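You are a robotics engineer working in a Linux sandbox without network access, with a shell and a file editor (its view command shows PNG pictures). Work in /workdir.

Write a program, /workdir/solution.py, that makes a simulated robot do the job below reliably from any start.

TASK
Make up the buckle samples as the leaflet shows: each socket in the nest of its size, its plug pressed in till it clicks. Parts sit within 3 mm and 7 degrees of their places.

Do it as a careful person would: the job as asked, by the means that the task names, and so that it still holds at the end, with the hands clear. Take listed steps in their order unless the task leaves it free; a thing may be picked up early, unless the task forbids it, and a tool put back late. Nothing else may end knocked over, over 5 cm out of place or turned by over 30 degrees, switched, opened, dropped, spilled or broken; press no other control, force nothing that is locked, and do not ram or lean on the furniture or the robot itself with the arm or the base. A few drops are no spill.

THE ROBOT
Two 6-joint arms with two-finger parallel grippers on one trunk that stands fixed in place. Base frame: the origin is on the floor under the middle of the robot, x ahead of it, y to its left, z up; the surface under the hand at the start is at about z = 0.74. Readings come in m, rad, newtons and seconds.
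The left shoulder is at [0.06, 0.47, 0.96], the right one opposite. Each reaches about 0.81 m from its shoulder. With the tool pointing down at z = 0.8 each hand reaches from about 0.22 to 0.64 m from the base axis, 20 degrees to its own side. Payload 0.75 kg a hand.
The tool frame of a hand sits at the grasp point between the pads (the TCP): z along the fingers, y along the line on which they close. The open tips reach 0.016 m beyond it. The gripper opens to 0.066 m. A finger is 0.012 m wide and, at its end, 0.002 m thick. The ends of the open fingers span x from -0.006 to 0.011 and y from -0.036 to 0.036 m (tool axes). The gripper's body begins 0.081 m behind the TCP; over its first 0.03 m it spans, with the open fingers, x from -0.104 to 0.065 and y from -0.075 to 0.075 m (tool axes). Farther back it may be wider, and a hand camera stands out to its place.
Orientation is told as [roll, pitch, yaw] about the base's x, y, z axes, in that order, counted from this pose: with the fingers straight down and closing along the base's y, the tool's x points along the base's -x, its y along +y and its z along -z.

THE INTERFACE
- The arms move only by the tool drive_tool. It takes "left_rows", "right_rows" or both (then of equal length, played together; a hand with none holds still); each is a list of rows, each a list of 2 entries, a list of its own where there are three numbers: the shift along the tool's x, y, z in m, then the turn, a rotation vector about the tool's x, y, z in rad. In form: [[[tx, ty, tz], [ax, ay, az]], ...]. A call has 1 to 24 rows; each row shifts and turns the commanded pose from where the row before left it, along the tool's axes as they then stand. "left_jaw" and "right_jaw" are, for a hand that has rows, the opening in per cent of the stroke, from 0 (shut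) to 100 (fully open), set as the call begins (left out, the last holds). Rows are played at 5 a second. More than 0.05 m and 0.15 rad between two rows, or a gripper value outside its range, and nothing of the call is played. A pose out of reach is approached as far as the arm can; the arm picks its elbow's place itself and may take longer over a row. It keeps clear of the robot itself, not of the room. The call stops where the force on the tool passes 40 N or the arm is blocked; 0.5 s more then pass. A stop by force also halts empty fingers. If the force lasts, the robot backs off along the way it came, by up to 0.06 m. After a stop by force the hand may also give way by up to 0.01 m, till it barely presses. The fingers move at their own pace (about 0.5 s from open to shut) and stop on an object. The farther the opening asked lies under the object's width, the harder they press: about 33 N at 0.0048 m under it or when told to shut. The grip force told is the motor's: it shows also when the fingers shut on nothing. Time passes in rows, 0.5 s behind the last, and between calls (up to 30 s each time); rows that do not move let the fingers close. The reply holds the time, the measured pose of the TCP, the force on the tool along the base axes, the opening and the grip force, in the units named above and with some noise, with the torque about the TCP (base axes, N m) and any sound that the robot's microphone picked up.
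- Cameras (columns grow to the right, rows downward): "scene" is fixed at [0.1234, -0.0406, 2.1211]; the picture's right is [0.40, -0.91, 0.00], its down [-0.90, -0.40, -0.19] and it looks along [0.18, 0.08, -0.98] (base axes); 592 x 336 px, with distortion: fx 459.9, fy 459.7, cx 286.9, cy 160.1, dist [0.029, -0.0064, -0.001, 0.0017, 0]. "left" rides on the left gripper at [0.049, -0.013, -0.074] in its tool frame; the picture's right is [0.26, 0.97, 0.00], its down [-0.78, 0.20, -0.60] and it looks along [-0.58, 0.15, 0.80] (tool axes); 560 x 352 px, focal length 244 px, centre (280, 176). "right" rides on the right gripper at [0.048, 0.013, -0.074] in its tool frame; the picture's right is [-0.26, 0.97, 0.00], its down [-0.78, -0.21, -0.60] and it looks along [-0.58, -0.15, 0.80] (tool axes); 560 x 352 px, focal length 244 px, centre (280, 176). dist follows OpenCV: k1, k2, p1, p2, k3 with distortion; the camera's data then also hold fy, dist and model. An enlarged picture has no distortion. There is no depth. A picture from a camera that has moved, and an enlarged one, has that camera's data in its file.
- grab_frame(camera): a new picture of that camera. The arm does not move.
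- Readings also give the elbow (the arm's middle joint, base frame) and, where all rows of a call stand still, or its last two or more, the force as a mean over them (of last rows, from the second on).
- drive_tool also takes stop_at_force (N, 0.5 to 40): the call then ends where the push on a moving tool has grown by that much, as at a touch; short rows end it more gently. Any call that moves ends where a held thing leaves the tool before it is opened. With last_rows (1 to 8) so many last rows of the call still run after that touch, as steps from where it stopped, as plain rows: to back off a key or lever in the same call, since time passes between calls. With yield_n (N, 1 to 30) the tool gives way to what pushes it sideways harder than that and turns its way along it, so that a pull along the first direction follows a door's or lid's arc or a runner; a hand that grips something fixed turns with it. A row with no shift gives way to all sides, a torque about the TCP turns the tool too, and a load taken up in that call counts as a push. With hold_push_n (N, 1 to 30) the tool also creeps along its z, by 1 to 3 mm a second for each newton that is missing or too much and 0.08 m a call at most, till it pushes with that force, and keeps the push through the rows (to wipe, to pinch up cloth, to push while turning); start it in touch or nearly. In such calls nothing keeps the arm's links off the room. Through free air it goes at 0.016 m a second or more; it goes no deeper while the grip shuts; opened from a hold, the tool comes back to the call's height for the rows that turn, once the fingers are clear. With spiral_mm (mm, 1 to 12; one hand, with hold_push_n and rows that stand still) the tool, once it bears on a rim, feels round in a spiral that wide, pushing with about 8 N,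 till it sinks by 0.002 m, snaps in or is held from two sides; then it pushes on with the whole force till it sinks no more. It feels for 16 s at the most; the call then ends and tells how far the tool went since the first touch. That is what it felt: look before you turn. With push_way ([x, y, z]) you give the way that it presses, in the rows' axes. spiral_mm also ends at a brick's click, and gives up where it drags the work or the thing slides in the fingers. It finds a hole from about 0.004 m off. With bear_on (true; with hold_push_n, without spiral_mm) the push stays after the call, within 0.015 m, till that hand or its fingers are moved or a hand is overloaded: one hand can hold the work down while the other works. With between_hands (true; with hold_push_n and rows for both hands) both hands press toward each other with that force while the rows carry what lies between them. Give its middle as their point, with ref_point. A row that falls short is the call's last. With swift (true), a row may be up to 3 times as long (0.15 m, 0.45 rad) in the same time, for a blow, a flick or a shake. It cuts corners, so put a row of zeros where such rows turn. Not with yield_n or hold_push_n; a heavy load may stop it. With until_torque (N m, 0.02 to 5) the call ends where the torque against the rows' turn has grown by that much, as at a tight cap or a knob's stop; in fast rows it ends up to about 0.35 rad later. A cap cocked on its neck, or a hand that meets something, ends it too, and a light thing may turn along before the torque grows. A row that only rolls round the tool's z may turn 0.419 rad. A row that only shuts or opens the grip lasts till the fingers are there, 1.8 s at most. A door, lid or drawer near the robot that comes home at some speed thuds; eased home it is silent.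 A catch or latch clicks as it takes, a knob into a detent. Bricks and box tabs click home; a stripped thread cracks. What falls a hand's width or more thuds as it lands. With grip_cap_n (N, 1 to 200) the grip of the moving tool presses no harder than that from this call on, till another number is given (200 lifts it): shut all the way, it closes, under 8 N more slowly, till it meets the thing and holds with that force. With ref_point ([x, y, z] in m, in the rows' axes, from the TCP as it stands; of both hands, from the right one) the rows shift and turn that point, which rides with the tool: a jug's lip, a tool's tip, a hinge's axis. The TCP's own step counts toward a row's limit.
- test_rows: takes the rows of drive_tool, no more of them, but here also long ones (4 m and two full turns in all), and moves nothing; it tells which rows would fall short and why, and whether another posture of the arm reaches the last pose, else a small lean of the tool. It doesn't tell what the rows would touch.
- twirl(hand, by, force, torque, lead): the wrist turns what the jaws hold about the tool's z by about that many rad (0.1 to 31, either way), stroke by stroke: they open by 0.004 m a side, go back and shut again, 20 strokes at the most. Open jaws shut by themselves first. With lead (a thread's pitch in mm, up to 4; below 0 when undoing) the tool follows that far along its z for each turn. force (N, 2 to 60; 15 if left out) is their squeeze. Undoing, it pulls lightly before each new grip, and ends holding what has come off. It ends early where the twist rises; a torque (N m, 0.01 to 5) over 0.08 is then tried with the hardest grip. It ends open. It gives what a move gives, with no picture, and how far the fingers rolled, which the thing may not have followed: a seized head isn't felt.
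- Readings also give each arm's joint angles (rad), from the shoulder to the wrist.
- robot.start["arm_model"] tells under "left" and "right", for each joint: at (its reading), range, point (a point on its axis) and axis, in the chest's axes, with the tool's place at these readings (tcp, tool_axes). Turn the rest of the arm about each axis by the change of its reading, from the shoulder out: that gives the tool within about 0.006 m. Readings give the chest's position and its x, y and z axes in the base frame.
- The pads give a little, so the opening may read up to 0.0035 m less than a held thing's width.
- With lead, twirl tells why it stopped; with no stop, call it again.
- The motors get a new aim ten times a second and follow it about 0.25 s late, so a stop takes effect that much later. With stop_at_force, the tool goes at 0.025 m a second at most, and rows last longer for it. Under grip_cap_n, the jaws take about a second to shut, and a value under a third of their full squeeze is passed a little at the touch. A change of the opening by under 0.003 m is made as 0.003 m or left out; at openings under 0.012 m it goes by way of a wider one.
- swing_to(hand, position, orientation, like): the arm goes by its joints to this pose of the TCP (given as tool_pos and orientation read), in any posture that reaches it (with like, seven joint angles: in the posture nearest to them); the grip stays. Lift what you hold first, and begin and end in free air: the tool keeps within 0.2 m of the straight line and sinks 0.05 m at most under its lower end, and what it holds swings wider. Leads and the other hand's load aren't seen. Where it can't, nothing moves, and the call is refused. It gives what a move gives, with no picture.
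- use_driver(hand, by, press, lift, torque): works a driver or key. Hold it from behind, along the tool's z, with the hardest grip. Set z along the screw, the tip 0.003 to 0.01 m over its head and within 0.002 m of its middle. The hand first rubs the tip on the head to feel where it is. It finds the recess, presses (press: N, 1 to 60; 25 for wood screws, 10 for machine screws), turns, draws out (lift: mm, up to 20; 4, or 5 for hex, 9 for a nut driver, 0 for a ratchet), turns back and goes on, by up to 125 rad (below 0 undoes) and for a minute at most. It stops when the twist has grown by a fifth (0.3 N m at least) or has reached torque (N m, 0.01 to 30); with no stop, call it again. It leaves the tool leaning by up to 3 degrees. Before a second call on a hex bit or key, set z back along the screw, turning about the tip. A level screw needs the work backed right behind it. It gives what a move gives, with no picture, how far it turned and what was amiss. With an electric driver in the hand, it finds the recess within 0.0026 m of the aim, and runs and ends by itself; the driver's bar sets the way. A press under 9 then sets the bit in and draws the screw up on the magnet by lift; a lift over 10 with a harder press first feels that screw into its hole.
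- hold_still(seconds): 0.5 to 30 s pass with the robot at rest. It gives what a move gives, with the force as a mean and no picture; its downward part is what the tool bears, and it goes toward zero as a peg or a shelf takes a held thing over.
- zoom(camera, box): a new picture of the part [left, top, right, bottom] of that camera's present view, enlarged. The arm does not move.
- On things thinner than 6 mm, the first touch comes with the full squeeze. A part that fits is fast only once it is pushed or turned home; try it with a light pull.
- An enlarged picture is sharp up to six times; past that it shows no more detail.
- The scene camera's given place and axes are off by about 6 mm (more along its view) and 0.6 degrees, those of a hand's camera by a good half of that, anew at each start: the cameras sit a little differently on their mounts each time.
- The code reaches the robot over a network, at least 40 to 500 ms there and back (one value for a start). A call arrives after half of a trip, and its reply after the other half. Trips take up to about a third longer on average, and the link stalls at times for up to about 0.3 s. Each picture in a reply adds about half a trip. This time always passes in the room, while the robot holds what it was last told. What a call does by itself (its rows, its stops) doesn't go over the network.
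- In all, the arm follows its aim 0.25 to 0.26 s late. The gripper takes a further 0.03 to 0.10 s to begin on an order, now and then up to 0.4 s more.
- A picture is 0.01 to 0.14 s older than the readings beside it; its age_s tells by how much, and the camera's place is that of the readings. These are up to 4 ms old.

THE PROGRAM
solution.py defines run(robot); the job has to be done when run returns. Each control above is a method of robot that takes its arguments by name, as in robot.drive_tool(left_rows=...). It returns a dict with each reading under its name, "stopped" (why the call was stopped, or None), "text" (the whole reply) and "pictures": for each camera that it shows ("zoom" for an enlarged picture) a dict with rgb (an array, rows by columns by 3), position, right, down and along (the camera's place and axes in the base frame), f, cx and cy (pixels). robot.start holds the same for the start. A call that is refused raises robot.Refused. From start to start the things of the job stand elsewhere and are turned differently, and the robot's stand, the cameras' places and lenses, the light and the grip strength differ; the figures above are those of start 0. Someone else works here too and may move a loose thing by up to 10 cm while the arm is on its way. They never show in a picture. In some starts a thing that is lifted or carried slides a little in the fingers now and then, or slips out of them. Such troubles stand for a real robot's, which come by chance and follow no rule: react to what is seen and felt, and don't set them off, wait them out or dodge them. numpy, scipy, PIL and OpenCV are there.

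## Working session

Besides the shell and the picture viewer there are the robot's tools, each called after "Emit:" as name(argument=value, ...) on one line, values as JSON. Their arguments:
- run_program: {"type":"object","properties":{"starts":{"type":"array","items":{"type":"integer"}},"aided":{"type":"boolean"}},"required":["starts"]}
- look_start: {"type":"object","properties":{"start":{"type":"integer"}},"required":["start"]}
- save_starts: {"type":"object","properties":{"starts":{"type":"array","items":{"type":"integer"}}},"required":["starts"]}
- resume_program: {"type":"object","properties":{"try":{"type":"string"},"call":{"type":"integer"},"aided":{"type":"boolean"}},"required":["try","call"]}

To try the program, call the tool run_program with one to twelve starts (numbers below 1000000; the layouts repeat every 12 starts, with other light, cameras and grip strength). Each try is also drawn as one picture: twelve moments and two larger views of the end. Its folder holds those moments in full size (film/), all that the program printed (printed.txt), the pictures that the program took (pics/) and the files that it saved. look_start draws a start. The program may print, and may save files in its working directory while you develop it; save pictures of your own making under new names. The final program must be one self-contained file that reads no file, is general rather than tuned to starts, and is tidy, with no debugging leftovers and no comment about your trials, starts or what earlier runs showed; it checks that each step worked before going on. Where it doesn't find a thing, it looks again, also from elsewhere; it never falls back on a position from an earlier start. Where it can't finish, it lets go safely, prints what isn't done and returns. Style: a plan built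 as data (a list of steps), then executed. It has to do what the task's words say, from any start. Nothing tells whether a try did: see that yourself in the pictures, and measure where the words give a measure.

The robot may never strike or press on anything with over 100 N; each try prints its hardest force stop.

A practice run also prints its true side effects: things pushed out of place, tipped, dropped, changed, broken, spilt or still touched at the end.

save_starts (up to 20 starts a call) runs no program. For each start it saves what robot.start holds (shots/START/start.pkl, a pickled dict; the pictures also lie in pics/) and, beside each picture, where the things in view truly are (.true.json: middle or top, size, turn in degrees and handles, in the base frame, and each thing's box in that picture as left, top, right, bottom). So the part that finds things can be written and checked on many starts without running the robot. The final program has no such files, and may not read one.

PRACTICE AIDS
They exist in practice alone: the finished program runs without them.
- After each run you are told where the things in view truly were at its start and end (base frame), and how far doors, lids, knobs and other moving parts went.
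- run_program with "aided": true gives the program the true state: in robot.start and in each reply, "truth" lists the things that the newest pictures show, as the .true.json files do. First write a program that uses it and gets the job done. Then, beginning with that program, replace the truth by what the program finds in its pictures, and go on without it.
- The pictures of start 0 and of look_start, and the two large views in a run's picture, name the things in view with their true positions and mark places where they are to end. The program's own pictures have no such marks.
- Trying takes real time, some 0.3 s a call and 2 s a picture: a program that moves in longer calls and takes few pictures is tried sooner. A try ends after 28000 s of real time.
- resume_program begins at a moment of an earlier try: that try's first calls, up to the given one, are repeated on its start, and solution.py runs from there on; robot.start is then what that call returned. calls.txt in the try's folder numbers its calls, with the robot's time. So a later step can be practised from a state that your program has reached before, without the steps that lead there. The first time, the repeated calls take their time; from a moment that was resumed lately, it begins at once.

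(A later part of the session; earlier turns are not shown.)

```bash
cd /workdir && cat src/f_plan.py src/g_travel.py
```

```text
# ------------------------------------------------------------------ room for the hand

HAND_BOXES = (((-20, 29), (-75, 75), (-97, -70)), ((29, 66), (-25, 25), (-95, -68)),
              ((-117, 15), (-25, 25), (-135, -93)), ((-30, 30), (-30, 30), (-220, -135)))
PAD = np.array([2.9, 0.0, 16.0]) * MM


def box_skin(box, spacing):
    grid = np.array(list(product(*(np.linspace(a, b, 2 + int((b - a) / spacing)) for a, b in box))))
    return grid[np.any((grid == np.min(box, axis=1)) | (grid == np.max(box, axis=1)), axis=1)]


HAND_BODY = np.vstack([box_skin(box, spacing) for box, spacing in zip(HAND_BOXES, (13, 13, 16, 40))])


@lru_cache(maxsize=None)
def hand_points(opening, coarse=False):
    """Points on the hand, in the tool's axes, and the room that each should have."""
    backs = (0, 66) if coarse else np.arange(0, 80, 6)
    points = []
    for side, outer, back in product((-1, 1), (0, 1), backs):
        far, near = (finger_corner(side, near, outer, min(back, 60), opening / MM) for near in (0, 1))
        near[0] += np.clip(back - 48, 0, 14) * 0.65
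        points += list(np.linspace(far, near, 2 if coarse else 2 + back // 16) - [0, 0, max(back - 60, 0)])
    body = np.vstack([box_corners(*box) for box in HAND_BOXES]) if coarse else HAND_BODY
    points = np.vstack([points, body]) * MM
    return points, 0.8 * MM + 0.05 * (PAD[2] - points[:, 2])


def box_distance(points, thing):
    outside = np.abs(apply(inv(thing.pose), points)) - thing.shape.size / 2
    return np.linalg.norm(outside.clip(0), axis=-1) + outside.max(axis=-1).clip(None, 0)


def room_left(poses, points, room, things):
    """The least distance, beyond the room wanted, from points riding on poses to the things."""
    cloud = np.einsum("nij,pj->npi", poses[:, :3, :3], points) + poses[:, None, :3, 3]
    low, high = cloud.min(axis=(0, 1)), cloud.max(axis=(0, 1))
    least = np.inf
    for thing in things:
        corners = apply(thing.pose, thing.shape.corners)
        if np.all(corners.max(axis=0) > low - 0.03) and np.all(corners.min(axis=0) < high + 0.03):
            least = min(least, np.min(box_distance(cloud, thing) - room))
    return least


def lowest(poses, points):
    return np.min(poses[..., 2, :3] @ points.T, axis=-1) + poses[..., 2, 3]


# ------------------------------------------------------------------ choosing grasps

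Grasp = namedtuple("Grasp", "pose width cost final")
Pick = namedtuple("Pick", "arm grasp opening cost")
HALF_TURN = pose(rot(2, np.pi))
RISE = 0.045
FACE_COST, DETOUR_COST = 0.3, 2.0


def grasps_of(part):
    """Ways to hold a part, as tool poses in its axes. Only the final ones serve to put it in its place."""
    size, plug = part.shape.size, part.kind == "plug"
    x, y, z = size / 2
    spots = [(0, (0, 0, z - (12 if plug else 5) * MM), 0.0, True), (1, (0, 0, z - 10 * MM), FACE_COST, True),
             (1, (x - 6 * MM, 0, z - 6 * MM), 1.5, False), (1, (6 * MM - x, 0, z - 6 * MM), 1.5, False),
             (2, (0, 0, 0), 3.0, False)]
    if plug:
        spots += [(2, (side * (x - 5 * MM) / 2, 0, 0), 3.3, False) for side in (-1, 1)]
    else:
        spots += [(0, (0, 0, 11 * MM - z), 1.0, False), (1, (0, 0, 13 * MM - z), 1.0, False)]
    grasps = []
    for (axis, spot, cost, final), angle, flip in product(spots, np.arange(0, 360, 5) * DEG, (-1, 1)):
        closing, along = np.eye(3)[axis] * flip, rot(axis, angle) @ np.eye(3)[axis - 1]
        R = np.c_[np.cross(closing, along), closing, along]
        depth = 3 * MM
        if abs(along[1]) > 0.45:
            depth = min(depth, (y - 1.3 * MM - 4.9 * MM * abs(R[1, 0])) / abs(along[1]))
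        if axis == 2 or along @ unit(np.array(spot)) < 0.88:
            grasps.append(Grasp(pose(R, spot + along * depth - R @ PAD), size[axis], cost, final and along[2] < 0.3))
    return grasps


def skewed(grasp, part, angle):
    """The grasp turned about the vertical, for parts that are hard to get at."""
    spot = apply(grasp.pose, PAD)
    turn = Rotation.from_rotvec(part.pose[2, :3] * angle).as_matrix()
    width = grasp.width / np.cos(angle) + 14 * MM * abs(np.tan(angle))
    return Grasp(pose(turn, spot - turn @ spot) @ grasp.pose, width, grasp.cost + 1.5 + 6 * abs(angle), False)


def strain(arm, tools, exact=False):
    """How awkward tool poses are for the arm: infinite if it cannot be there, above them and behind them."""
    points, room = hand_points(FULL_OPENING, coarse=True)
    cost = np.full(len(tools), np.inf)
    able = np.all(tools[:, 2, :3] @ points.T + tools[:, 2, 3:] - room > TABLE_Z, axis=1)
    tools = tools[able]
    q = arm.inverse(np.array([tools, shifted(tools, RISE * UP), tools @ pose(p=(0, 0, -0.04))]))
    with np.errstate(invalid="ignore"):
        steady = np.all(np.abs(q - q[0]) < 1.2, axis=(0, 2))
        stretch = (30 * (0.7 - q[0, :, 2]).clip(0) ** 2 + 25 * (0.55 - q[:, :, 4].min(axis=0)).clip(0) ** 2
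                   + 200 * (q[0, :, 1] - 1.12).clip(0) ** 2)
        load = (2 if exact else 1) * stretch + 0.1 * q[0, :, 3] ** 2 + 0.05 * q[0, :, 5] ** 2 + 1 + tools[:, 2, 2]
    cost[able] = np.where(arm.allows(q).all(axis=0) & steady, load, np.inf)
    return cost


def crowding(tool, opening, things):
    """Cost of the things around the hand at a pose, on its way in and on its way up."""
    poses = [tool @ pose(p=(0, 0, -back)) for back in (0, 0.02, 0.04)] + [shifted(tool, RISE * UP / 2)]
    left = room_left(np.array(poses), *hand_points(round(opening, 3)), things)
    return np.inf if left < 0 else 200 * max(0.0, 0.005 - left)


def entry(tool, width, things):
    """The best opening with which to reach in for a part, and its cost."""
    opening = min(FULL_OPENING, width + 12 * MM)
    cost = crowding(tool, opening, things) + 200 * (width + 12 * MM - opening)
    if cost > 1 and opening > width + 8 * MM:
        cost, opening = min((cost, opening), (crowding(tool, width + 6 * MM, things) + 1.2, width + 6 * MM))
    return opening, cost if opening > width + 4 * MM else np.inf


def spare_places(part, things):
    """Poses on free bits of the table in which a part can wait for another grasp, with their costs."""
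    spots = np.array(list(product(np.arange(0.26, 0.47, 0.04), np.arange(-0.28, 0.37, 0.04), [TABLE_Z + 0.005])))
    free = np.min([box_distance(spots, thing) for thing in things], axis=0)
    order = [k for k in np.argsort(np.hypot(spots[:, 0] - 0.34, spots[:, 1]) - 2 * free.clip(0, 0.09))
             if free[k] > np.linalg.norm(part.shape.size[::2]) / 2 + 0.012][:36]
    stances = [(rot(0, side * np.pi / 2), part.shape.size[1], 1.0) for side in (-1, 1)]
    if part.kind == "socket":
        stances.append((np.eye(3), part.shape.size[2], 0.0))
    places = [(pose(rot(2, yaw * DEG) @ R, (*spots[k, :2], TABLE_Z + height / 2)), cost + 20 * max(0, 0.09 - free[k]))
              for k in order for R, height, cost in stances for yaw in range(0, 360, 15)]
    return np.array([T for T, _ in places]), np.array([cost for _, cost in places])


class Planner:
    """Chooses how to take a part to its goal among the other things, by way of a spare place if need be."""

    def __init__(self, arms, part, goal, things):
        self.arms, self.part, self.goal = arms, part, goal
        self.things = [thing for thing in things if thing is not part and thing.pose is not None]
        self.grasps = grasps_of(part)
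        self.finals = [(arm, grasp, self.ending(arm, grasp.pose, grasp.width)[0] + grasp.cost)
                       for arm in arms for grasp in self.grasps if grasp.final]
        self.finals = [final for final in self.finals if np.isfinite(final[2])]
        self.places = None

    def ending(self, arm, hold, width):
        """Cost of bringing the part to its goal with the tool at a pose in the part's axes, and which way round."""
        goals = np.array([self.goal, self.goal @ HALF_TURN])
        costs = strain(arm, goals @ hold, exact=True)
        for k in np.flatnonzero(np.isfinite(costs)):
            costs[k] += crowding(goals[k] @ hold, min(FULL_OPENING, width + 6 * MM), self.things)
        return costs.min(), goals[np.argmin(costs)]

    def direct(self, T, limit=np.inf):
        """The best pick with which the part goes from a pose straight to its goal."""
        best = Pick(None, None, None, limit)
        for arm in self.arms:
            finals = [final for final in self.finals if final[0] is arm]
            holds = np.array([grasp.pose for _, grasp, _ in finals]).reshape(-1, 4, 4)
            costs = strain(arm, T @ holds) + [cost for *_, cost in finals]
            for k in np.argsort(costs)[:40]:
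                if costs[k] < best.cost:
                    opening, cost = entry(T @ holds[k], finals[k][1].width, self.things)
                    if costs[k] + cost < best.cost:
                        best = Pick(arm, finals[k][1], opening, costs[k] + cost)
        return best

    def parking(self, arm, hold, width, tries=40):
        """Cost of the best spare place for the part when held so, the way on from there included, and that place."""
        if self.places is None:
            self.places, extra = spare_places(self.part, self.things)
            onward = [strain(other, self.places @ grasp.pose) + cost for other, grasp, cost in self.finals]
            self.extra, self.onward = extra, np.min(onward + [np.full(len(extra), 12.0)], axis=0)
            self.checked = {}
        own = strain(arm, self.places @ hold) + self.extra
        best = np.inf, None
        for k in np.argsort(own + self.onward)[:tries]:
            if own[k] + self.onward[k] < best[0]:
                cost = own[k] + crowding(self.places[k] @ hold, min(FULL_OPENING, width + 10 * MM), self.things)
                if cost + self.onward[k] < best[0]:
                    if k not in self.checked:
                        self.checked[k] = self.direct(self.places[k], 12.0).cost
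                    best = min(best, (cost + self.checked[k], self.places[k]), key=lambda item: item[0])
        return best

    def fetch(self, limit=np.inf):
        """The best pick with which the part goes to a spare place."""
        grasps = self.grasps + [skewed(grasp, self.part, angle * DEG)
                                for grasp in self.grasps for angle in (-30, -20, -10, 10, 20, 30)]
        tools = self.part.pose @ np.array([grasp.pose for grasp in grasps])
        costs = np.array([strain(arm, tools) + [grasp.cost for grasp in grasps] for arm in self.arms])
        least = min([cost for *_, cost in self.finals] + [12.0])
        best, tried = Pick(None, None, None, limit), 0
        for a, k in zip(*np.unravel_index(np.argsort(costs, axis=None), costs.shape)):
            if costs[a, k] + least >= best.cost or tried > (25 if best.arm else 150):
                break
            opening, cost = entry(tools[k], grasps[k].width, self.things)
            if costs[a, k] + cost + least < best.cost:
                if room_left(tools[k:k + 1], *hand_points(round(opening, 3)), [self.part]) > -1.5 * MM:
                    tried += 1
                    cost += costs[a, k] + self.parking(self.arms[a], grasps[k].pose, grasps[k].width, 20)[0]
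                    if cost < best.cost:
                        best = Pick(self.arms[a], grasps[k], opening, cost)
        return best

    def pick(self):
        """The best pick of all; its arm is None if there is none."""
        direct = self.direct(self.part.pose)
        fetch = self.fetch(direct.cost - DETOUR_COST)
        if not fetch.arm:
            return direct
        return fetch._replace(grasp=fetch.grasp._replace(final=False), cost=fetch.cost + DETOUR_COST)


# ------------------------------------------------------------------ getting about

SAFE_Z = 0.836


def outline_of(arm, coarse):
    """Points on the hand and on what it holds, with the room that each should have."""
    points, room = hand_points(round(arm.opening, 3), coarse)
    if arm.held:
        skin = apply(arm.held.pose, box_skin(np.outer(arm.held.part.shape.size / MM, (-0.5, 0.5)), 15) * MM)
        points, room = np.vstack([points, skin]), np.r_[room, np.full(len(skin), MM)]
    return points, room


def raised(arm, T):
    """A pose above T, drawn in towards the shoulder as far as need be, with the hand over all loose things."""
    rise = max(0.0, SAFE_Z - lowest(T, outline_of(arm, True)[0]))
    inward = unit((arm.shoulder - T[:3, 3]) * [1, 1, 0])
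    for share in (0, 0.15, 0.3, 0.6, 1.0):
        above = shifted(T, rise * (UP + share * inward))
        if arm.inverse(above)[2] > min(0.55, arm.inverse(T)[2]) - 1e-6:
            break
    return above


def arch(arm, start, end):
    """Joint angles from one posture to another, lifted wherever the hand would dip."""
    points = outline_of(arm, True)[0]
    count = int(max(np.abs(end - start).max() / 0.11, gap(arm.forward(start), arm.forward(end))[0] / 0.03,
                    np.abs(end - start)[[0, 3, 5]].sum() / 0.13, np.abs(end - start)[[1, 2, 4]].sum() / 0.13)) + 2
    path = start + np.outer(np.arange(1, count + 1) / count, end - start)
    for _ in range(3):
        poses = arm.forward(path)
        reach = np.linalg.norm(poses[:, :2, 3] - arm.shoulder[:2], axis=1)
        path[:-1, 1] -= ((SAFE_Z - lowest(poses, points)).clip(0) / reach.clip(0.25))[:-1]
    return path


def home_angles(arm):
    return np.array([arm.side * 1.57, -0.5, 2.0, 0, 1.64, 0])


def travel(arm, end, things):
    """Go over the top of everything to a posture that lies high enough itself."""
    if lowest(arm.tool, outline_of(arm, True)[0]) < SAFE_Z - 0.008:
        arm.glide(raised(arm, arm.tool), step=0.015)
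    start = arm.angles
    middle = np.array([(start[0] + end[0]) / 2, 0.2, 1.7, (start[3] + end[3]) / 2, 1.2, (start[5] + end[5]) / 2])
    paths = [arch(arm, start, end), np.vstack([arch(arm, start, middle), arch(arm, middle, end)])]
    tall = [thing for thing in things if thing.pose is not None and thing.kind == "leaflet"]
    points, room = outline_of(arm, False)
    arm.follow(max(paths, key=lambda path: min(0.01, room_left(arm.forward(path), points, room, tall))))


def sees(arm, tools, point):
    """Whether the hand's camera has a point well inside its picture."""
    local = (inv(tools @ arm.mount) @ np.append(point, 1))[..., :3]
    return np.all(np.abs(local[..., :2]) * arm.focus < (HAND_PICTURE / 2 - 45) * local[..., 2:], axis=-1)


def lookout(arm, tool, point, things):
    """A high pose from which the camera sees a point and the hand can come down to a tool pose."""
    points, room = outline_of(arm, False)
    upright = np.cross(tool[:3, 2], -UP)
    found = []
    for share, back in product((0, 0.2, 0.4, 0.6, 0.8), (0.0, 0.02, 0.04, 0.06, 0.09, 0.12)):
        turn = Rotation.from_rotvec(share * upright).as_matrix()
        T = pose(turn, point - turn @ point) @ tool @ pose(p=(0, 0, -back))
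        T = shifted(T, UP * max(0.0, SAFE_Z - lowest(T, points)))
        way = np.array([blend(T, tool, k / 5) for k in range(6)])
        q = arm.inverse(way)
        if np.all(arm.allows(q)) and np.abs(np.diff(q, axis=0)).max() < 0.5:
            distance, angle = gap(T, tool)
            found.append((distance + 0.1 * angle + (not sees(arm, T, point)) + 0.3 * max(0, 0.4 - q[:, 4].min())
                          + 0.3 * max(0, 0.55 - q[0, 2]), way))
    found.sort(key=lambda item: item[0])
    clear = (way[0] for _, way in found if room_left(way[:-1], points, room, things) > 0)
    return next(clear, raised(arm, tool))
```

```bash
cd /workdir && cat dev.py x.py x2.py e9.py e10.py sh.py p1.py; cat ortho.py; ls runs
```

```text
import glob,pickle,json
for _f in sorted(glob.glob('/workdir/src/*.py')): exec(compile(open(_f).read(),_f,'exec'))
from sheet import sheet
np.set_printoptions(precision=3,suppress=True,linewidth=170)
def overlay(view,items,covers=(),k=1):
    im=cv2.resize(view.rgb,None,fx=k,fy=k,interpolation=cv2.INTER_CUBIC)
    for i,(shape,T) in enumerate(items):
        ids=visible_edges(shape,T,view,covers,MM)
        for p in view.project(apply(T,shape.points[ids]))[0]:
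            cv2.circle(im,tuple(int(v) for v in np.round(((p+0.5)*k-0.5)*8)),6,[(255,255,0),(255,0,255),(0,255,0),(0,255,255)][i%4],-1,cv2.LINE_8,3)
    return im
def rectify(view,T,axis,level,ur,vr,res,grid=5,gamma=0.7):
    us=np.arange(ur[0],ur[1],res); vs=np.arange(vr[1],vr[0],-res); U,V=np.meshgrid(us,vs)
    P=np.insert(np.stack([U,V],-1),axis,level,axis=-1)*MM
    im=sample(view.rgb,view.project(apply(T,P))[0]); im=(255*(im/255.)**gamma).astype('u1')
    for a in np.arange(np.ceil(ur[0]/grid)*grid,ur[1],grid):
        x=int(round((a-ur[0])/res)); cv2.putText(im,'%d'%a,(x-8,10),0,0.33,(255,255,0))
        for b in np.arange(np.ceil(vr[0]/grid)*grid,vr[1],grid):
            cv2.circle(im,(x,int(round((vr[1]-b)/res))),1,(255,255,0),-1)
    for b in np.arange(np.ceil(vr[0]/grid)*grid,vr[1],grid): cv2.putText(im,'%d'%b,(0,int((vr[1]-b)/res)+4),0,0.33,(255,255,0))
    return im
# experiment helpers
from dev import *
import kin,time
def from_truth(truth):
    out={}
    for t in truth:
        w=t['name'].split()
        if len(w)==3 and w[1]=='buckle':
            th=Thing(w[0]+' '+w[2],(socket_shape if w[2]=='socket' else plug_shape)(w[0]))
            R=rot(2,t['yaw']*DEG)@rot(0,t['tilt']*DEG)
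            th.rest_at(pose(R,t['centre']),2,2,height=t['centre'][2] if t['foot_top_z'][1]>0.8 else None,tilt_deg=1 if t['foot_top_z'][1]>0.8 else 0.1)
            out[th.name]=th
    return out
Y0={1:-.05,9:-.05,10:-.05,5:.05,7:.05,11:.05,8:.18}
def fixture_at(y0):
    F=Thing('fixture',fixture_shape()); F.rest_at(pose(rot(2,-90*DEG),(0.534,y0,0)),5,1,tilt_deg=0.03); return F
def edge_grasp(part,alpha,flip,depth=3):
    z=np.array([0,np.sin(alpha),-np.cos(alpha)]); y=np.array([1.,0,0])*flip; R=np.c_[np.cross(y,z),y,z]
    c=np.array([0,0,part.shape.size[2]/2-(4.65 if 'socket' in part.name else 12.5)*MM])
    return pose(R,c+z*depth*MM-R@np.array([2.9,0,16])*MM)
def face_grasp(part,beta,flip,down=10):
    z=np.array([np.sin(beta),0,-np.cos(beta)]); y=np.array([0,1.,0])*flip; R=np.c_[np.cross(y,z),y,z]
    c=np.array([0,0,part.shape.size[2]/2-down*MM])
    return pose(R,c+z*4*MM-R@np.array([2.9,0,16])*MM)
def jmove(A,q):
    n=int(max(np.abs(q-A.angles).max()/0.1,gap(A.forward(q),A.tool)[0]/0.025))+2
    A.follow(A.angles+(q-A.angles)*((np.arange(n)+1)/n)[:,None])
def fmt(s): return '[%s | %s]'%(' '.join('%.2f'%v for v in s[:3]*1000),' '.join('%.2f'%v for v in s[3:]/DEG))
N=[0]
def save(view,items,covers,tag):
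    N[0]+=1; cv2.imwrite('v%03d_%s.png'%(N[0],tag),overlay(view,items,covers)[:,:,::-1])
    pickle.dump((view.rgb,view.f,view.centre,view.T,[T for s,T in items]),open('v%03d_%s.pkl'%(N[0],tag),'wb'))
def covers_of(A):
    c=fingers_shape(A.opening/MM).solids
    return c+(placed(A.held.part.shape.solids,A.held.pose) if A.held else [])
def see(A,S,thing,box=None,extra=(),learn=True):
    ex=S.expect(A,thing); v=A.look(box if box is not None else picture_box(A,apply(ex[0],thing.shape.corners),0.012)); ex=S.expect(A,thing)
    cov=covers_of(A)+list(extra); f=search_pose(thing.shape,[v],ex[0],ex[2],cov)
    save(v,[(thing.shape,f.pose)],cov,thing.name.replace(' ','_'))
    if learn: S.learn(ex,f)
    print('see',thing.name,'%.2f'%f.score,f.count,'innov',fmt(pose_step(inv(ex[0])@f.pose)),'sd',fmt(np.sqrt(np.diag(f.cov))))
    return A.tool@f.pose
def see_held(A,doubt=None):
    g=A.held; v=A.look(picture_box(A,apply(g.pose,g.part.shape.corners),0.008)); cov=fingers_shape(A.opening/MM).solids
    f=search_pose(g.part.shape,[v],g.pose,g.doubt if doubt is None else doubt,cov); save(v,[(g.part.shape,f.pose)],cov,'held')
    print('held %.2f'%f.score,f.count,'innov',fmt(pose_step(inv(g.pose)@f.pose)),'sd',fmt(np.sqrt(np.diag(f.cov))))
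    A.held=Grip(g.part,f.pose,g.doubt)
def pick(A,S,part,G,width):
    pre=lambda T: T@G@pose(p=(0,0,-0.04))
    jmove(A,A.inverse(shifted(pre(part.pose),(0,0,0.06)))); A.set_jaws(0.066,1); A.glide(pre(part.pose))
    T=see(A,S,part); A.glide(T@G@pose(p=(0,0,-0.02)),**{A.hand+'_jaw':min(100,(width+0.016)/0.066*100)})
    T=see(A,S,part); A.glide(T@G,step=0.005); ok=A.home_in(T@G,pose(p=(0.003,0,0.016)),np.r_[[0.0012]*3,[0.02]*3])
    print('at grasp',ok,fmt(pose_step(inv(T@G)@A.tool))); t0=A.tool
    A.set_jaws(0,5); print('closed',A.opening,A.reply[A.hand+'_grasp_force'],fmt(pose_step(inv(t0)@A.tool)))
    A.held=Grip(part,inv(A.tool)@T,spread(1.2,3))
    A.glide(shifted(A.tool,(0,0,0.05))); see_held(A)
def nest_pose(F,colour,part):
    return F@pose(p=(nest_centres()[colour]*MM,NEST_LINE*MM,(FIXTURE_SIZE[2]/2-NEST_DEPTH)*MM+part.shape.size[2]/2))
def best(A,opts,poses):
    out=[]
    for tag,G in opts:
        for k,Ts in enumerate(poses):
            q=[A.inverse(T@G) for T in Ts]
            if all(A.allows(a) and a[2]>0.45 and a[4]>0.3 for a in q): out.append((tag,k,G))
    return out
def box_thing(name,size,T):
    t=Thing(name,block_shape(size,[])); t.pose=T; return t
def furniture(st):
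    out=[]; truth=json.load(open(f'/workdir/shots/{st%12}/pics/000_scene.true.json'))['things']
    for t in truth:
        if 'holder' in t['name']: out.append(box_thing(t['name'],np.array(t['size'])*1000,pose(rot(2,t['yaw']*DEG),t['centre'])))
        if 'leaflet' in t['name']: out.append(box_thing(t['name'],np.array(t['size'])*1000,pose(rot(2,t['yaw']*DEG),t['centre'])))
    return out
def goal_of(F,part):
    T=nest_pose(F,part.colour,part)
    if part.kind=='plug':
        T=T@pose(p=(0,0,-part.shape.size[2]+(32+0.4*WEBBING[part.colour]+HEAD)*MM))
    return T
def pd(arm,t):
    q=arm.inverse(t); return '[%d %s %.2f %.2f %.1f %.2f]'%(round(np.degrees(np.arccos(np.clip(-t[2,2],-1,1)))),'lo' if t[2,0]<0 else 'hi',q[1],q[2],q[3],q[4])
def tell(pl,p,T=None):
    if not p.arm: return 'NONE'
    T=pl.part.pose if T is None else T
    G=p.grasp.pose; ax=int(np.argmax(np.abs(G[:3,1]))); out='%s %s skew%d op+%d '%(p.arm.hand[0],'EFZ'[ax],round(np.degrees(np.arccos(min(1,abs(G[ax,1]))))),round((p.opening-p.grasp.width)*1000))+pd(p.arm,T@G)
    if p.grasp.final: return out+pd(p.arm,pl.ending(p.arm,G,p.grasp.width)[1]@G)+' c%.1f'%p.cost
    c,U=pl.parking(p.arm,G,p.grasp.width)
    return out+pd(p.arm,U@G)+' C%.1f at %.2f %.2f %s => '%(p.cost,U[0,3],U[1,3],'up' if U[2,2]>.9 else 'flat')+tell(pl,pl.direct(U),U)
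from x import *
def setup(robot,st,hands=HANDS):
    P=from_truth(robot.start['truth']); F=fixture_at(Y0.get(st%12,0)); fu=furniture(st)
    arms=[Arm(robot,h) for h in HANDS]; S=Surveyor(arms,F)
    for A in arms: A.swing(home_angles(A))
    things=list(P.values())+[F]+fu
    for A in arms:
        if A.hand not in hands: continue
        s=-A.side; y0=F.centre[1]; first=True
        for p,az,th in (([0.47,0.13*s+y0,0.87],-0.3*s,0.3),([0.53,0.07*s+y0,0.86],-1.2*s,0.7),([0.52,0.07*s+y0,0.86],0,0.7)):
            q=A.inverse(kin.lean(p,az,th))
            if not A.allows(q): continue
            travel(A,q,things)
            if first: print('mount',calibrate_mount(A),A.mount[:3,3]); first=False
            see(A,S,F,[0,0,560,352])
        print(A.offsets*1000,F.centre); travel(A,home_angles(A),things)
    return P,F,arms,S,things
def take(A,S,part,p,things):
    G=p.grasp.pose; others=[t for t in things if t is not part]
    pre=lambda T,b: T@G@pose(p=(0,0,-b))
    if A.opening<0.064: A.set_jaws(0.066)
    travel(A,A.inverse(lookout(A,pre(part.pose,0.04),part.centre,things)),things)
    T=see(A,S,part); part.rest_at(T,1,1,height=part.centre[2],tilt_deg=1 if part.centre[2]>0.77 else 0.1)
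    A.glide(pre(T,0.04),step=0.012,**{A.hand+'_jaw':min(100,p.opening/0.066*100)})
    A.glide(pre(T,0.022)); T=see(A,S,part)
    A.glide(pre(T,0.012),step=0.005); A.home_in(pre(T,0.012),pose(p=PAD),np.r_[[0.0012]*3,[0.02]*3],3)
    A.glide(T@G,step=0.004); ok=A.home_in(T@G,pose(p=PAD),np.r_[[0.0012]*3,[0.02]*3],3)
    print('at grasp',ok,fmt(pose_step(inv(T@G@pose(p=PAD))@A.tool@pose(p=PAD)))); t0=A.tool
    A.set_jaws(0,5); print('closed',A.opening,A.reply[A.hand+'_grasp_force'],fmt(pose_step(inv(t0)@A.tool)))
    A.held=Grip(part,inv(A.tool)@T,spread(1.2,3))
    A.glide(shifted(A.tool,RISE*UP)); see_held(A)
def extra_text(r): 
    t=r['text']; return (t.split('time_s')[0]+' / '+t.split('chest axes')[1][55:]).replace('\n',' ')
from x2 import *
def run(robot):
    P,F,arms,S,things=setup(robot,0); rng=np.random.default_rng(0); last=None
    for name in ('white socket','red socket','blue socket','blue plug','green socket','green plug','black socket','black plug'):
        part=P[name]; pl=Planner(arms,part,goal_of(F.pose,part),things); p=pl.direct(part.pose); print('=====',name,tell(pl,p)); A=p.arm
        if last and last is not A: travel(last,home_angles(last),things)
        last=A
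        take(A,S,part,p,things)
        goal=pl.ending(A,inv(A.held.pose),p.grasp.width)[1]; bottom=pose(p=(0,0,-part.shape.size[2]/2))
        plug=part.kind=='plug'; depth=(part.shape.size[2]-HEAD*MM) if plug else NEST_DEPTH*MM
        ref=P[part.colour+' socket'] if plug else F; rel=inv(ref.pose)@goal@bottom@pose(p=(0,0,depth))
        def tool_for(Fp,up,dx=0,dy=0,tilt=1.5): return Fp@rel@pose(rot(1,tilt*DEG),(dx,dy,up))@inv(A.held.pose@bottom)
        def seeref(learn=True):
            if plug: return see(A,S,ref,picture_box(A,apply(inv(A.tool)@ref.pose,ref.shape.corners),0.012),learn=False)
            return see(A,S,F,[100,0,440,214],learn=learn)
        travel(A,A.inverse(raised(A,tool_for(F.pose if not plug else ref.pose,0.02))),things); A.glide(tool_for(ref.pose,0.02),step=0.012)
        see_held(A); Fp=seeref()
        for trial in range(4):
            dx,dy=rng.normal(0,0.0007,2)*(trial>0)
            A.glide(tool_for(Fp,0.005,dx,dy)); 
            if trial==0: Fp=seeref()
            ok=A.home_in(tool_for(Fp,0.004,dx,dy),A.held.pose@bottom,np.array([0.001,0.0008,0.0015,0.02,0.02,0.015]),3)
            m=lambda: pose_step(inv(tool_for(Fp,0,tilt=0)@A.held.pose@bottom)@A.tool@A.held.pose@bottom)
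            print('hover',ok,'aim %.1f %.1f'%(dx*1e3,dy*1e3),fmt(m()))
            A.glide(tool_for(Fp,-0.004,dx,dy),step=0.0015,free=False); print('  down',fmt(m()),A.reply[A.hand+'_ft_force'])
            for amp in (0.0012,0.0022):
                if m()[2]<-0.002: break
                ys=np.interp(np.arange(1,24),[0,6,17,23],[0,amp,-amp,0])
                A.follow(A.inverse(np.array([tool_for(Fp,-0.004,dx,dy+y) for y in ys])),free=False); print('  sweep',fmt(m()),A.reply[A.hand+'_ft_force'])
            if trial<3: A.glide(shifted(A.tool,(0,0,0.01)),step=0.003)
        s=m()
        for more in (0.004,0.010,0.016,0.024,0.032)[:5 if plug else 2]:
            try: A.glide(tool_for(Fp,-depth-more,s[0]*0.5,s[1],0),step=0.003,free=False)
            except Setback as e: print(e); break
            print('  push',more,'depth %.1f'%(depth*1e3),fmt(m()),A.reply[A.hand+'_ft_force'],extra_text(A.reply)[8:])
            if m()[2]<-depth+0.001 and plug and more>0.005: break
        see_held(A); Fp=seeref(False); print('  seen',fmt(m()))
        A.glide(A.tool,free=False)
        A.set_jaws(p.grasp.width+0.007); A.held=None; A.glide(A.tool@pose(p=(0,0,-0.03))); part.pose=goal; part.doubt=spread(0.5,2)
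        T=see(A,S,part,learn=False); Fp=see(A,S,F,[100,0,440,214]); print('in nest',fmt(pose_step(inv(goal_of(Fp,part)@(np.eye(4) if goal[1,0]<0 else HALF_TURN))@T)))
        part.pose=goal_of(F.pose,part)
from x2 import *
def run(robot):
    A=Arm(robot,'left'); B=Arm(robot,'right'); B.swing(home_angles(B)); K=np.array([43,265,227,10.4,37.1,10.4]); log=[]; rng=np.random.default_rng(0)
    for p,az,th in (([0.36,0.0,0.80],0.3,0.6),([0.34,0.26,0.80],1.0,0.5),([0.36,0.03,0.80],-2.0,0.5)):
        A.swing(A.inverse(kin.lean([p[0],p[1],0.9],az,th))); A.set_jaws(0); A.swing(A.inverse(kin.lean(p,az,th)))
        c0=A.command.copy(); T=A.forward(c0)
        A.play(list(A.inverse(np.array([shifted(T,(0,0,-z)) for z in np.arange(0.005,0.0501,0.005)]))))
        c0=A.command.copy(); q0=A.joints.copy(); T0=A.forward(q0); print('touch',T0[:3,3],A.reply['left_ft_force'])
        for F in ([0,0,6],[0,0,12],[3,0,12],[-3,0,12],[0,3,12],[0,-3,12],[0,0,20],[4,4,20],[-4,-4,20],[0,0,12]):
            f=T0[:3,:3].T@(np.array(F)*[1,1,-1.]); tau=A.jacobian(q0).T@np.r_[f,np.cross(PAD,f)]
            c=q0-SAG+tau/K
            try: A.play([A.command+(c-A.command)*s for s in (.25,.5,.75,1,1,1,1)])
            except Setback as e: print(e); break
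            r=A.reply; R=A.forward(A.joints)[:3,:3]; t=A.jacobian(A.joints).T@np.r_[R.T@r['left_mean force'],R.T@r['left_wrist_torque']]
            log.append((A.command-A.joints,t)); print(F,r['left_mean force'],np.round((A.forward(A.joints)-T0)[:3,3]*1000,1),np.round((A.command-A.joints)*1000),np.round(t,2))
        A.play([A.command+(c0-A.command)*s for s in (.5,1)]); A.glide(shifted(A.tool,(0,0,0.1)))
    e=np.array([l[0] for l in log]); t=np.array([l[1] for l in log])
    for j in range(6): k,b=np.polyfit(e[:,j],t[:,j],1); print(j,k,-b/k,np.corrcoef(e[:,j],t[:,j])[0,1])
    pickle.dump(log,open('data.pkl','wb'))
import sys,glob,cv2
from sheet import sheet
d=glob.glob('runs/'+sys.argv[1]+'*')[0]; fs=[glob.glob(d+'/v%03d_*.png'%int(k))[0] for k in sys.argv[3:]]
sheet([cv2.imread(f)[:,:,::-1] for f in fs],'my/a.png',cols=int(sys.argv[2]),labels=[f.split('/')[-1][:-4] for f in fs])
from x import *
import sys,types
for st in map(int,sys.argv[1:]):
    D=pickle.load(open(f'runs/005_start{st}/data.pkl','rb')); rb=types.SimpleNamespace(start=pickle.load(open(f'shots/{st}/start.pkl','rb')))
    P=from_truth(D['truth']); F=fixture_at(Y0.get(st,0)); fu=furniture(st); arms=[Arm(rb,h) for h in HANDS]
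    things=list(P.values())+[F]+fu; t0=time.time(); start={n:p.pose for n,p in P.items()}
    for c,k in product(WEBBING,('socket','plug')):
        part=P[c+' '+k]; g=goal_of(F.pose,part); pl=Planner(arms,part,g,things); p=pl.pick()
        if p.cost>2: print(st,c,k,tell(pl,p))
        if p.cost>7:
            now={n:q.pose for n,q in P.items()}
            for n,q in P.items(): q.pose=start[n]
            pl=Planner(arms,part,g,things); print('     early:',tell(pl,pl.pick()))
            for n,q in P.items(): q.pose=now[n]
        part.pose=g
    print(st,'time %.0f'%(time.time()-t0))
from kin import *
import pickle,cv2
def ortho(pics,z,x0,x1,y0,y1,res):
    # image: rows = -x, cols = -y
    xs=np.arange(x1,x0,-res); ys=np.arange(y1,y0,-res)
    X,Y=np.meshgrid(xs,ys,indexing='ij'); P=np.stack([X,Y,np.full_like(X,z)],-1)
    out=np.zeros(X.shape+(3,),np.uint8); best=np.zeros(X.shape)
    for p in pics:
        C=np.linalg.inv(cam_pose(p)); Q=P@C[:3,:3].T+C[:3,3]
        u=p['cx']+p['f']*Q[...,0]/Q[...,2]; v=p['cy']+p.get('fy',p['f'])*Q[...,1]/Q[...,2]
        h,w=p['rgb'].shape[:2]
        m=np.minimum(np.minimum(u,w-1-u),np.minimum(v,h-1-v))
        im=cv2.remap(p['rgb'],u.astype('f4'),v.astype('f4'),cv2.INTER_LINEAR)
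        k=m>best; out[k]=im[k]; best[k]=m[k]
    return out
if __name__=='__main__':
    ims=[]
    for s in range(12):
        d=pickle.load(open(f'runs/005_start{s}/data.pkl','rb'))
        im=ortho(d['z'],0.76,0.22,0.76,-0.45,0.55,0.00125)[:,:,::-1].copy()
        for h in (0.47,-0.47):
            for r in (0.6,0.7,0.745): cv2.circle(im,(int((0.55-h)/0.00125),int((0.76-0.06)/0.00125)),int(r/0.00125),(0,255,255),1)
        cv2.putText(im,str(s),(5,20),0,0.7,(0,255,255),2)
        ims.append(im)
    cv2.imwrite('my/a.png',np.vstack([np.hstack(ims[i:i+2]) for i in (0,2,4)]))
    cv2.imwrite('my/b.png',np.vstack([np.hstack(ims[i:i+2]) for i in (6,8,10)]))
002_start1
003_start1
004_start1
005_start0
005_start1
005_start10
005_start11
005_start2
005_start3
005_start4
005_start5
005_start6
005_start7
005_start8
005_start9
006_start1
007_start0
008_start0
009_start0
010_start0
011_start0
011_start1
011_start2
011_start3
011_start4
011_start5
012_start0
012_start3
013_start0
014_start0
015_start0
016_start0
017_start0
018_start0
019_start9
```

View /workdir/start0/pics/000_scene.png

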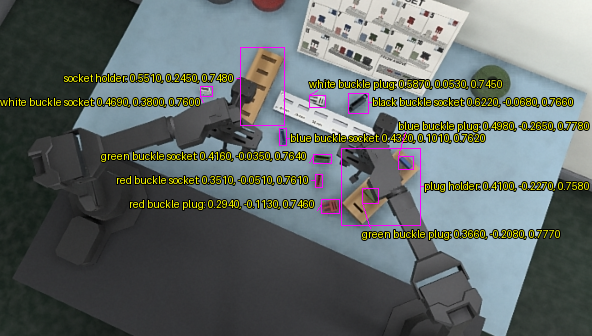

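```bash
cd /workdir && cat runs/018_start0/printed.txt | cut -c1-190 | grep -v '^see\|^held' | head -150
```

```text
mount 0.9424249485384228 [ 0.051 -0.015 -0.07 ]
[  9.402   2.673  -6.369 -32.049   2.802   4.683] [ 0.534 -0.003  0.751]
mount 0.9803080157357751 [ 0.048  0.012 -0.074]
[  8.655   3.929  -4.183 -30.247  -2.68   39.934] [ 0.536 -0.002  0.751]
===== white socket l E skew0 op+12 [5 lo 0.48 1.87 0.1 0.71][5 lo 1.02 0.78 0.1 1.27] c0.0
at grasp True [1.05 0.28 0.28 | -0.03 0.32 0.14]
closed 0.0293 32.7 [-1.41 -0.78 -0.61 | 0.21 -0.37 0.00]
hover True aim 0.0 -0.0 [0.40 -0.22 4.75 | -0.07 1.38 -0.35]
  down [0.98 0.75 1.03 | 0.13 1.24 -0.25] [-3.8, 1.9, 6.5]
  sweep [0.79 2.02 1.20 | 0.38 1.31 0.05] [-14.8, 10.5, 3.1]
  sweep [0.46 2.19 1.16 | 0.31 1.16 0.22] [-14.2, 9.5, 4.1]
hover False aim 0.4 0.1 [0.76 1.76 6.06 | 0.30 1.31 0.10]
  down [1.70 2.63 1.17 | 0.36 1.21 0.12] [-5.5, 4.5, 1.3]
  sweep [2.84 4.08 0.97 | 0.68 0.97 0.04] [-9.2, 6.0, 0.6]
  sweep [2.15 2.89 1.07 | 0.55 1.01 0.19] [-11.8, 8.4, -0.1]
hover True aim -0.4 0.3 [-0.40 -0.47 2.68 | -0.12 1.42 0.15]
  down [-0.15 0.36 0.15 | -0.12 1.48 0.15] [-16.1, 11.6, 4.0]
  sweep [0.06 1.13 0.34 | 0.13 1.40 0.05] [-15.1, 11.1, 1.9]
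  sweep [-0.00 1.82 0.25 | 0.23 1.38 -0.17] [-17.0, 12.3, 2.0]
hover False aim 0.9 0.7 [-0.38 -0.15 3.75 | -0.27 1.67 0.35]
  down [-1.09 0.11 -6.12 | -0.47 1.82 0.38] [-13.4, 10.5, 0.9]
  push 0.004 depth 12.0 [-0.46 0.68 -11.12 | 0.12 0.12 0.47] [13.0, -9.7, 2.1] 
  push 0.01 depth 12.0 [-0.29 1.44 -11.45 | 0.23 -0.35 0.19] [1.3, -2.5, 13.7] 
  seen [-0.35 0.15 -11.89 | -1.91 -0.58 -0.23]
in nest [0.51 0.44 -0.06 | 2.38 -0.74 -0.16]
===== red socket l E skew0 op+12 [15 lo 0.89 1.09 -0.1 0.91][15 lo 1.05 0.75 0.2 1.16] c0.1
at grasp True [-0.48 0.18 0.19 | -0.21 0.10 -0.03]
closed 0.0343 33.0 [1.78 -1.00 0.45 | 0.22 0.29 -0.08]
hover True aim -0.0 -0.0 [0.12 0.75 3.41 | 0.17 1.49 -0.02]
  down [-0.33 -0.12 -4.19 | -0.03 1.56 -0.23] [0.7, -1.5, 2.7]
hover False aim -0.4 0.0 [-0.27 1.27 4.65 | 0.31 1.29 0.01]
  down [0.15 0.33 -8.84 | -0.05 1.51 -0.24] [8.5, -8.4, 2.2]
hover True aim -1.6 -0.2 [-1.18 -0.22 3.18 | -0.02 1.51 -0.07]
  down [-2.56 -1.32 0.52 | -0.26 1.77 -0.21] [-2.0, 1.9, 2.8]
  sweep [-3.43 -1.27 0.92 | -0.35 1.96 -0.37] [10.1, -9.1, -0.8]
  sweep [-1.41 -0.94 -0.66 | -0.11 1.59 -0.32] [13.9, -13.1, -0.8]
hover True aim -0.9 -0.5 [-0.60 -0.77 4.29 | -0.11 1.45 -0.05]
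  down [-1.06 -0.55 -1.58 | -0.03 1.52 -0.15] [2.4, -1.8, 4.4]
  sweep [-0.70 -0.54 -2.36 | 0.18 1.49 -0.08] [12.4, -10.6, 0.2]
  push 0.004 depth 12.0 [-0.45 -0.41 -12.07 | 0.18 0.12 0.04] [-1.9, 1.5, 2.7] 
  push 0.01 depth 12.0 [-0.41 -0.65 -12.34 | 0.06 0.09 0.07] [-10.4, 8.9, 11.8] , 1.0]]
  seen [-0.33 -2.50 -12.36 | -2.12 0.33 -0.24]
in nest [-0.60 -1.17 0.40 | -2.77 0.57 -0.22]
===== blue socket l F skew0 op+12 [35 hi 1.01 0.98 -0.6 1.44][35 hi 1.10 0.77 -0.6 0.99] c1.0
at grasp True [-0.54 -0.30 0.03 | -0.04 -0.16 0.20]
closed 0.0106 33.0 [0.39 0.49 -0.06 | -0.14 0.11 0.08]
hover True aim -0.0 -0.0 [-0.67 -0.78 4.57 | -0.18 1.65 0.10]
  down [-2.57 -1.52 3.37 | -0.18 2.35 0.14] [4.0, -3.2, 8.2]
  sweep [-2.97 -1.23 3.61 | -0.13 2.16 -0.09] [2.9, -1.4, 1.4]
  sweep [-3.51 -1.36 3.39 | -0.39 2.32 0.21] [12.7, -9.7, 2.0]
hover True aim 0.3 0.7 [-0.53 1.05 5.11 | -0.08 1.58 -0.37]
  down [-1.45 -0.37 3.38 | -0.21 2.14 -0.03] [-13.0, 9.1, 6.4]
  sweep [-2.88 -1.20 3.61 | -0.44 2.16 0.05] [12.1, -8.8, -0.5]
  sweep [-3.15 -0.97 3.40 | -0.43 2.36 0.01] [13.2, -10.0, -0.7]
hover True aim -0.1 1.0 [0.52 0.79 3.26 | 0.05 1.35 -0.04]
  down [0.74 -0.74 2.08 | -0.04 1.51 0.29] [-6.1, 5.8, 8.5]
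  sweep [1.26 0.01 -7.87 | 0.21 1.44 0.49] [15.4, -10.7, -3.6]
hover True aim -0.5 0.2 [-0.68 -0.05 5.12 | -0.50 1.36 -0.46]
  down [-2.77 -0.79 3.86 | -0.56 1.92 -0.19] [-4.9, 3.9, 3.8]
  sweep [-2.74 -1.00 4.65 | -0.63 2.04 0.04] [4.7, -2.9, -1.5]
  sweep [-3.57 -0.87 3.74 | -0.40 2.12 0.08] [16.2, -10.3, -3.1]
  push 0.004 depth 12.0 [-8.54 -1.47 3.51 | -0.66 1.57 -0.06] [-15.3, 12.0, 9.9] , 1.0]]
  push 0.01 depth 12.0 [-11.44 -2.33 3.38 | -0.79 2.00 -0.05] [-9.2, 7.9, 13.6] , 1.0]]
  seen [-11.37 -2.09 2.35 | -0.80 1.29 0.11]
in nest [2.26 0.69 0.99 | 0.96 2.54 -1.21]
===== blue plug r F skew0 op+12 [50 hi 0.57 1.99 1.5 0.72][50 hi 1.14 0.73 0.9 0.93] c1.7
at grasp True [-0.33 0.54 0.44 | -0.10 -0.11 0.10]
closed 0.0106 32.7 [0.26 0.18 0.48 | 0.17 -0.01 -0.26]
hover False aim 0.0 0.0 [-5.00 -0.84 12.71 | -0.20 2.67 -0.03]
  down [-6.33 2.13 12.29 | 0.55 3.04 -0.09] [0.7, 1.3, 16.6]
  sweep [-7.74 0.63 11.78 | 0.62 2.93 0.25] [-0.7, 1.3, 15.0]
  sweep [0.94 3.30 0.49 | 0.45 1.83 -0.17] [-9.1, -5.8, 11.7]
hover False aim -0.5 -0.6 [0.19 -2.12 1.42 | -0.23 1.25 0.15]
  down [-0.04 -2.63 -9.47 | -0.62 1.17 -0.09] [-12.3, -8.5, 3.5]
hover False aim -0.3 0.2 [-0.77 1.00 7.01 | 0.13 1.47 -0.02]
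  down [-0.61 0.81 0.78 | 0.04 1.68 -0.17] [1.4, 0.6, 3.9]
  sweep [-1.38 1.86 0.69 | 0.46 1.80 0.22] [-13.6, -7.0, 4.0]
  sweep [-0.48 1.74 0.73 | 0.41 1.64 0.18] [-12.8, -8.5, 3.5]
hover False aim -0.7 -0.1 [-0.95 1.16 6.51 | 0.13 1.70 -0.03]
  down [-1.16 2.72 0.77 | 0.40 2.01 -0.58] [4.5, 2.2, 2.7]
  sweep [-1.22 2.47 0.73 | 0.48 1.81 0.02] [-13.8, -8.4, 2.5]
  sweep [-0.96 2.60 0.70 | 0.54 1.86 -0.15] [-14.2, -8.2, 2.3]
  push 0.004 depth 29.4 [0.69 7.32 -27.37 | 0.55 0.43 -0.28] [-13.0, -9.4, 4.3] 
  push 0.01 depth 29.4 [-0.69 9.76 -27.91 | 0.80 0.75 -0.56] [-13.1, -8.7, 5.5] 
  push 0.016 depth 29.4 [-2.45 11.34 -28.39 | 0.95 1.41 -0.73] [3.7, 0.7, 9.5] , 1.0]]
  push 0.024 depth 29.4 [-2.87 15.16 -29.02 | 1.25 2.08 -0.87] [-9.4, -9.1, 11.9] , 1.0]]
  seen [0.64 12.55 -30.76 | 2.88 0.98 1.64]
in nest [-0.99 -5.66 -4.20 | -4.27 0.58 1.70]
===== green socket r F skew0 op+12 [30 lo 0.81 1.34 0.6 0.87][30 lo 1.08 0.76 0.5 1.06] c0.8
at grasp True [1.07 -1.16 0.33 | 0.14 0.32 -0.07]
closed 0.0111 33.2 [-0.69 0.24 -0.19 | -0.02 -0.19 0.13]
hover False aim -0.0 0.0 [0.18 0.10 4.11 | -0.01 1.51 0.07]
  down [-0.52 0.32 -1.99 | -0.00 1.63 -0.04] [1.1, 0.5, 2.8]
  sweep [-0.71 0.23 -2.29 | 0.06 1.82 0.38] [-14.1, -8.3, 2.4]
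hover False aim 0.2 0.2 [-0.54 1.63 5.99 | 0.27 1.81 -0.06]
  down [-1.22 1.79 0.63 | 0.33 2.03 -0.19] [1.7, 0.1, 4.5]
  sweep [0.46 -0.29 -5.40 | -0.23 1.58 -0.33] [-4.8, -3.7, -1.7]
hover False aim -0.5 -0.1 [0.20 0.52 4.99 | 0.05 1.43 0.00]
  down [0.05 0.25 -4.06 | -0.15 1.54 -0.25] [3.1, 1.8, 2.8]
hover False aim 0.5 1.0 [1.57 0.81 0.59 | 0.07 1.30 -0.25]
  down [0.60 0.62 -0.39 | 0.02 1.51 0.06] [-13.3, -8.1, 2.7]
  sweep [0.00 0.15 -2.73 | -0.05 1.65 -0.06] [-2.9, -1.5, 1.0]
  push 0.004 depth 12.0 [0.16 0.32 -12.27 | -0.03 0.01 0.09] [-14.1, -10.7, 2.9] 
  push 0.01 depth 12.0 [-0.35 0.40 -12.29 | -0.07 0.31 0.14] [-1.4, -0.9, 7.4] , 1.0]]
  seen [0.86 0.54 -11.56 | 0.03 -0.55 -0.49]
in nest [1.61 0.11 0.34 | 0.10 -0.68 -0.79]
===== green plug r E skew0 op+12 [25 lo 0.41 2.01 -0.7 0.72][25 lo 1.04 0.74 -0.4 1.09] c0.5
at grasp True [0.79 -0.80 -0.35 | 0.10 -0.05 0.05]
closed 0.0468 33.2 [-0.24 -0.14 0.62 | -0.11 -0.02 0.00]
hover False aim -0.0 0.0 [-2.42 -0.36 6.24 | 0.04 1.96 -0.19]
  down [-1.28 -0.58 -3.97 | -0.10 1.39 0.08] [-4.0, -2.7, 2.0]
hover False aim 0.9 0.5 [0.88 1.24 5.93 | 0.06 1.59 -0.02]
  down [0.48 1.41 -1.70 | 0.18 1.68 -0.05] [1.5, 1.0, 2.6]
  sweep [1.44 0.69 -5.29 | -0.09 1.31 -0.01] [-6.0, -6.4, -1.5]
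hover False aim 0.2 -0.2 [0.03 0.81 5.56 | 0.01 1.67 -0.13]
  down [1.92 -0.14 -4.17 | -0.07 1.22 -0.06] [3.1, 2.9, 0.8]
hover True aim 1.0 1.4 [0.64 1.07 5.40 | 0.10 1.55 0.10]
  down [1.31 1.15 -2.92 | 0.15 1.49 -0.10] [0.2, 0.1, 3.2]
  push 0.004 depth 31.8 [-0.57 0.82 -29.28 | 0.22 0.28 0.02] [-13.4, -12.3, 7.8] , 1.0]]
  push 0.01 depth 31.8 [-1.51 3.51 -29.47 | 0.71 0.43 0.02] [-7.5, -6.9, 11.3] , 1.0]]
  push 0.016 depth 31.8 [-2.00 6.70 -29.79 | 1.51 0.75 -0.06] [-5.1, -4.2, 14.0] , 1.0]]
  push 0.024 depth 31.8 [-1.87 7.58 -30.12 | 1.69 0.76 -0.14] [-11.3, -9.0, 21.5] , 1.0]]
  push 0.032 depth 31.8 [-1.78 12.96 -33.13 | 2.58 1.02 -0.12] [-12.2, -12.1, 20.7] , 1.0]] heard: snap
  seen [-3.24 8.87 -37.51 | 1.82 3.09 3.31]
in nest [0.64 -2.11 2.26 | 0.70 1.49 0.79]
===== black socket r E skew0 op+6 [35 lo 1.10 0.74 0.4 0.80][35 lo 0.78 1.35 -0.7 0.67] c2.4
at grasp True [-0.75 -1.05 -0.10 | 0.39 -0.09 0.01]
closed 0.0593 32.9 [0.24 -0.03 0.06 | 0.01 0.01 0.03]
hover True aim 0.0 0.0 [-0.38 -0.33 4.20 | -0.04 1.68 -0.00]
  down [0.30 0.13 -2.19 | -0.11 1.43 0.20] [0.4, 0.5, 3.6]
hover True aim 0.3 -0.8 [0.23 -1.02 4.69 | 0.03 1.56 -0.21]
  down [-0.49 -0.64 -4.36 | 0.01 1.71 -0.10] [-0.4, 0.0, 3.6]
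hover True aim -0.0 0.5 [-0.19 -0.08 4.01 | -0.20 1.43 -0.03]
  down [0.76 -1.47 -0.11 | -0.51 1.30 0.07] [-0.5, -1.8, 3.0]
  sweep [-0.59 0.03 -1.34 | -0.11 1.54 0.01] [4.2, 4.5, -1.2]
  sweep [-1.13 0.26 -2.09 | -0.02 1.72 -0.11] [5.7, 4.0, -3.6]
hover False aim -0.9 0.3 [0.11 0.51 3.56 | -0.15 1.33 0.14]
  down [1.91 -0.88 1.48 | -0.43 0.98 0.32] [-2.3, -2.6, 2.5]
  sweep [1.19 -0.92 1.82 | -0.39 0.97 -0.11] [4.7, 4.2, -0.8]
  sweep [-0.02 0.25 -0.81 | -0.28 1.27 0.20] [7.5, 7.4, -3.1]
  push 0.004 depth 12.0 [0.43 -0.27 -12.51 | -0.36 0.13 0.32] [-0.6, 0.2, 3.7] 
  push 0.01 depth 12.0 [0.33 -1.39 -12.79 | -0.59 -0.05 -0.02] [-9.5, -7.5, 8.8] 
  seen [0.37 -3.35 -11.53 | -3.79 -0.11 0.14]
in nest [0.34 -1.00 -0.35 | -0.87 -0.04 -0.00]
===== black plug r F skew0 op+12 [10 lo 0.50 1.76 0.2 0.75][10 lo 1.00 0.74 0.2 1.31] c0.4
at grasp True [-0.19 -0.70 0.36 | 0.24 -0.07 -0.15]
closed 0.012 32.5 [-1.85 -0.20 0.34 | -0.08 -0.23 0.17]
hover True aim 0.0 0.0 [0.38 -0.36 3.30 | 0.04 1.49 0.42]
  down [-0.22 1.57 -6.99 | 0.06 1.33 -0.22] [2.9, 1.5, 2.2]
hover True aim -0.8 -0.5 [-1.44 -1.09 2.82 | -0.21 1.41 0.09]
```

```bash
cd /workdir && ls -ld --time-style=full-iso runs/005* runs/011* | awk '{print $7,$9}'; for d in runs/011*; do ls -l --time-style=full-iso $d/data.pkl | awk '{print $7,$9}'; wc -l $d/calls.txt; done; nproc; free -g; tail -5 runs/018_start0/calls.txt; ls runs/018_start0 | grep -v '^v' ; ls runs/018_start0/pics | wc -l; du -sh runs; df -h /workdir
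```

```text
16:55:11.935389597 runs/005_start0
16:54:38.731388383 runs/005_start1
16:55:03.627389293 runs/005_start10
16:54:42.567388524 runs/005_start11
16:55:03.083389273 runs/005_start2
16:55:12.971389635 runs/005_start3
16:55:00.367389174 runs/005_start4
16:54:42.355388516 runs/005_start5
16:55:10.331389538 runs/005_start6
16:55:16.615389768 runs/005_start7
16:55:00.015389161 runs/005_start8
16:54:42.463388520 runs/005_start9
17:07:35.571416776 runs/011_start0
17:07:17.335416110 runs/011_start1
17:07:17.163416103 runs/011_start2
17:07:15.175416031 runs/011_start3
17:07:19.235416179 runs/011_start4
17:07:35.079416758 runs/011_start5
17:07:32.291416656 runs/011_start0/data.pkl
17 runs/011_start0/calls.txt
17:07:13.075415954 runs/011_start1/data.pkl
17 runs/011_start1/calls.txt
17:07:11.907415911 runs/011_start2/data.pkl
17 runs/011_start2/calls.txt
17:07:09.951415840 runs/011_start3/data.pkl
17 runs/011_start3/calls.txt
17:07:15.063416027 runs/011_start4/data.pkl
17 runs/011_start4/calls.txt
17:07:31.504256762 runs/011_start5/data.pkl
17 runs/011_start5/calls.txt
2
               total        used        free      shared  buff/cache   available
Mem:               3           0           3           0           0           3
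Swap:              0           0           0
446 751.1 s drive_tool
447 753.3 s drive_tool
448 754.9 s drive_tool
449 755.0 s zoom
450 755.4 s zoom
calls.txt
film
film.png
pics
printed.txt
solution.py
182
703M	runs
Filesystem      Size  Used Avail Use% Mounted on
/dev/vda        252G  2.1G   80G   3% /
```

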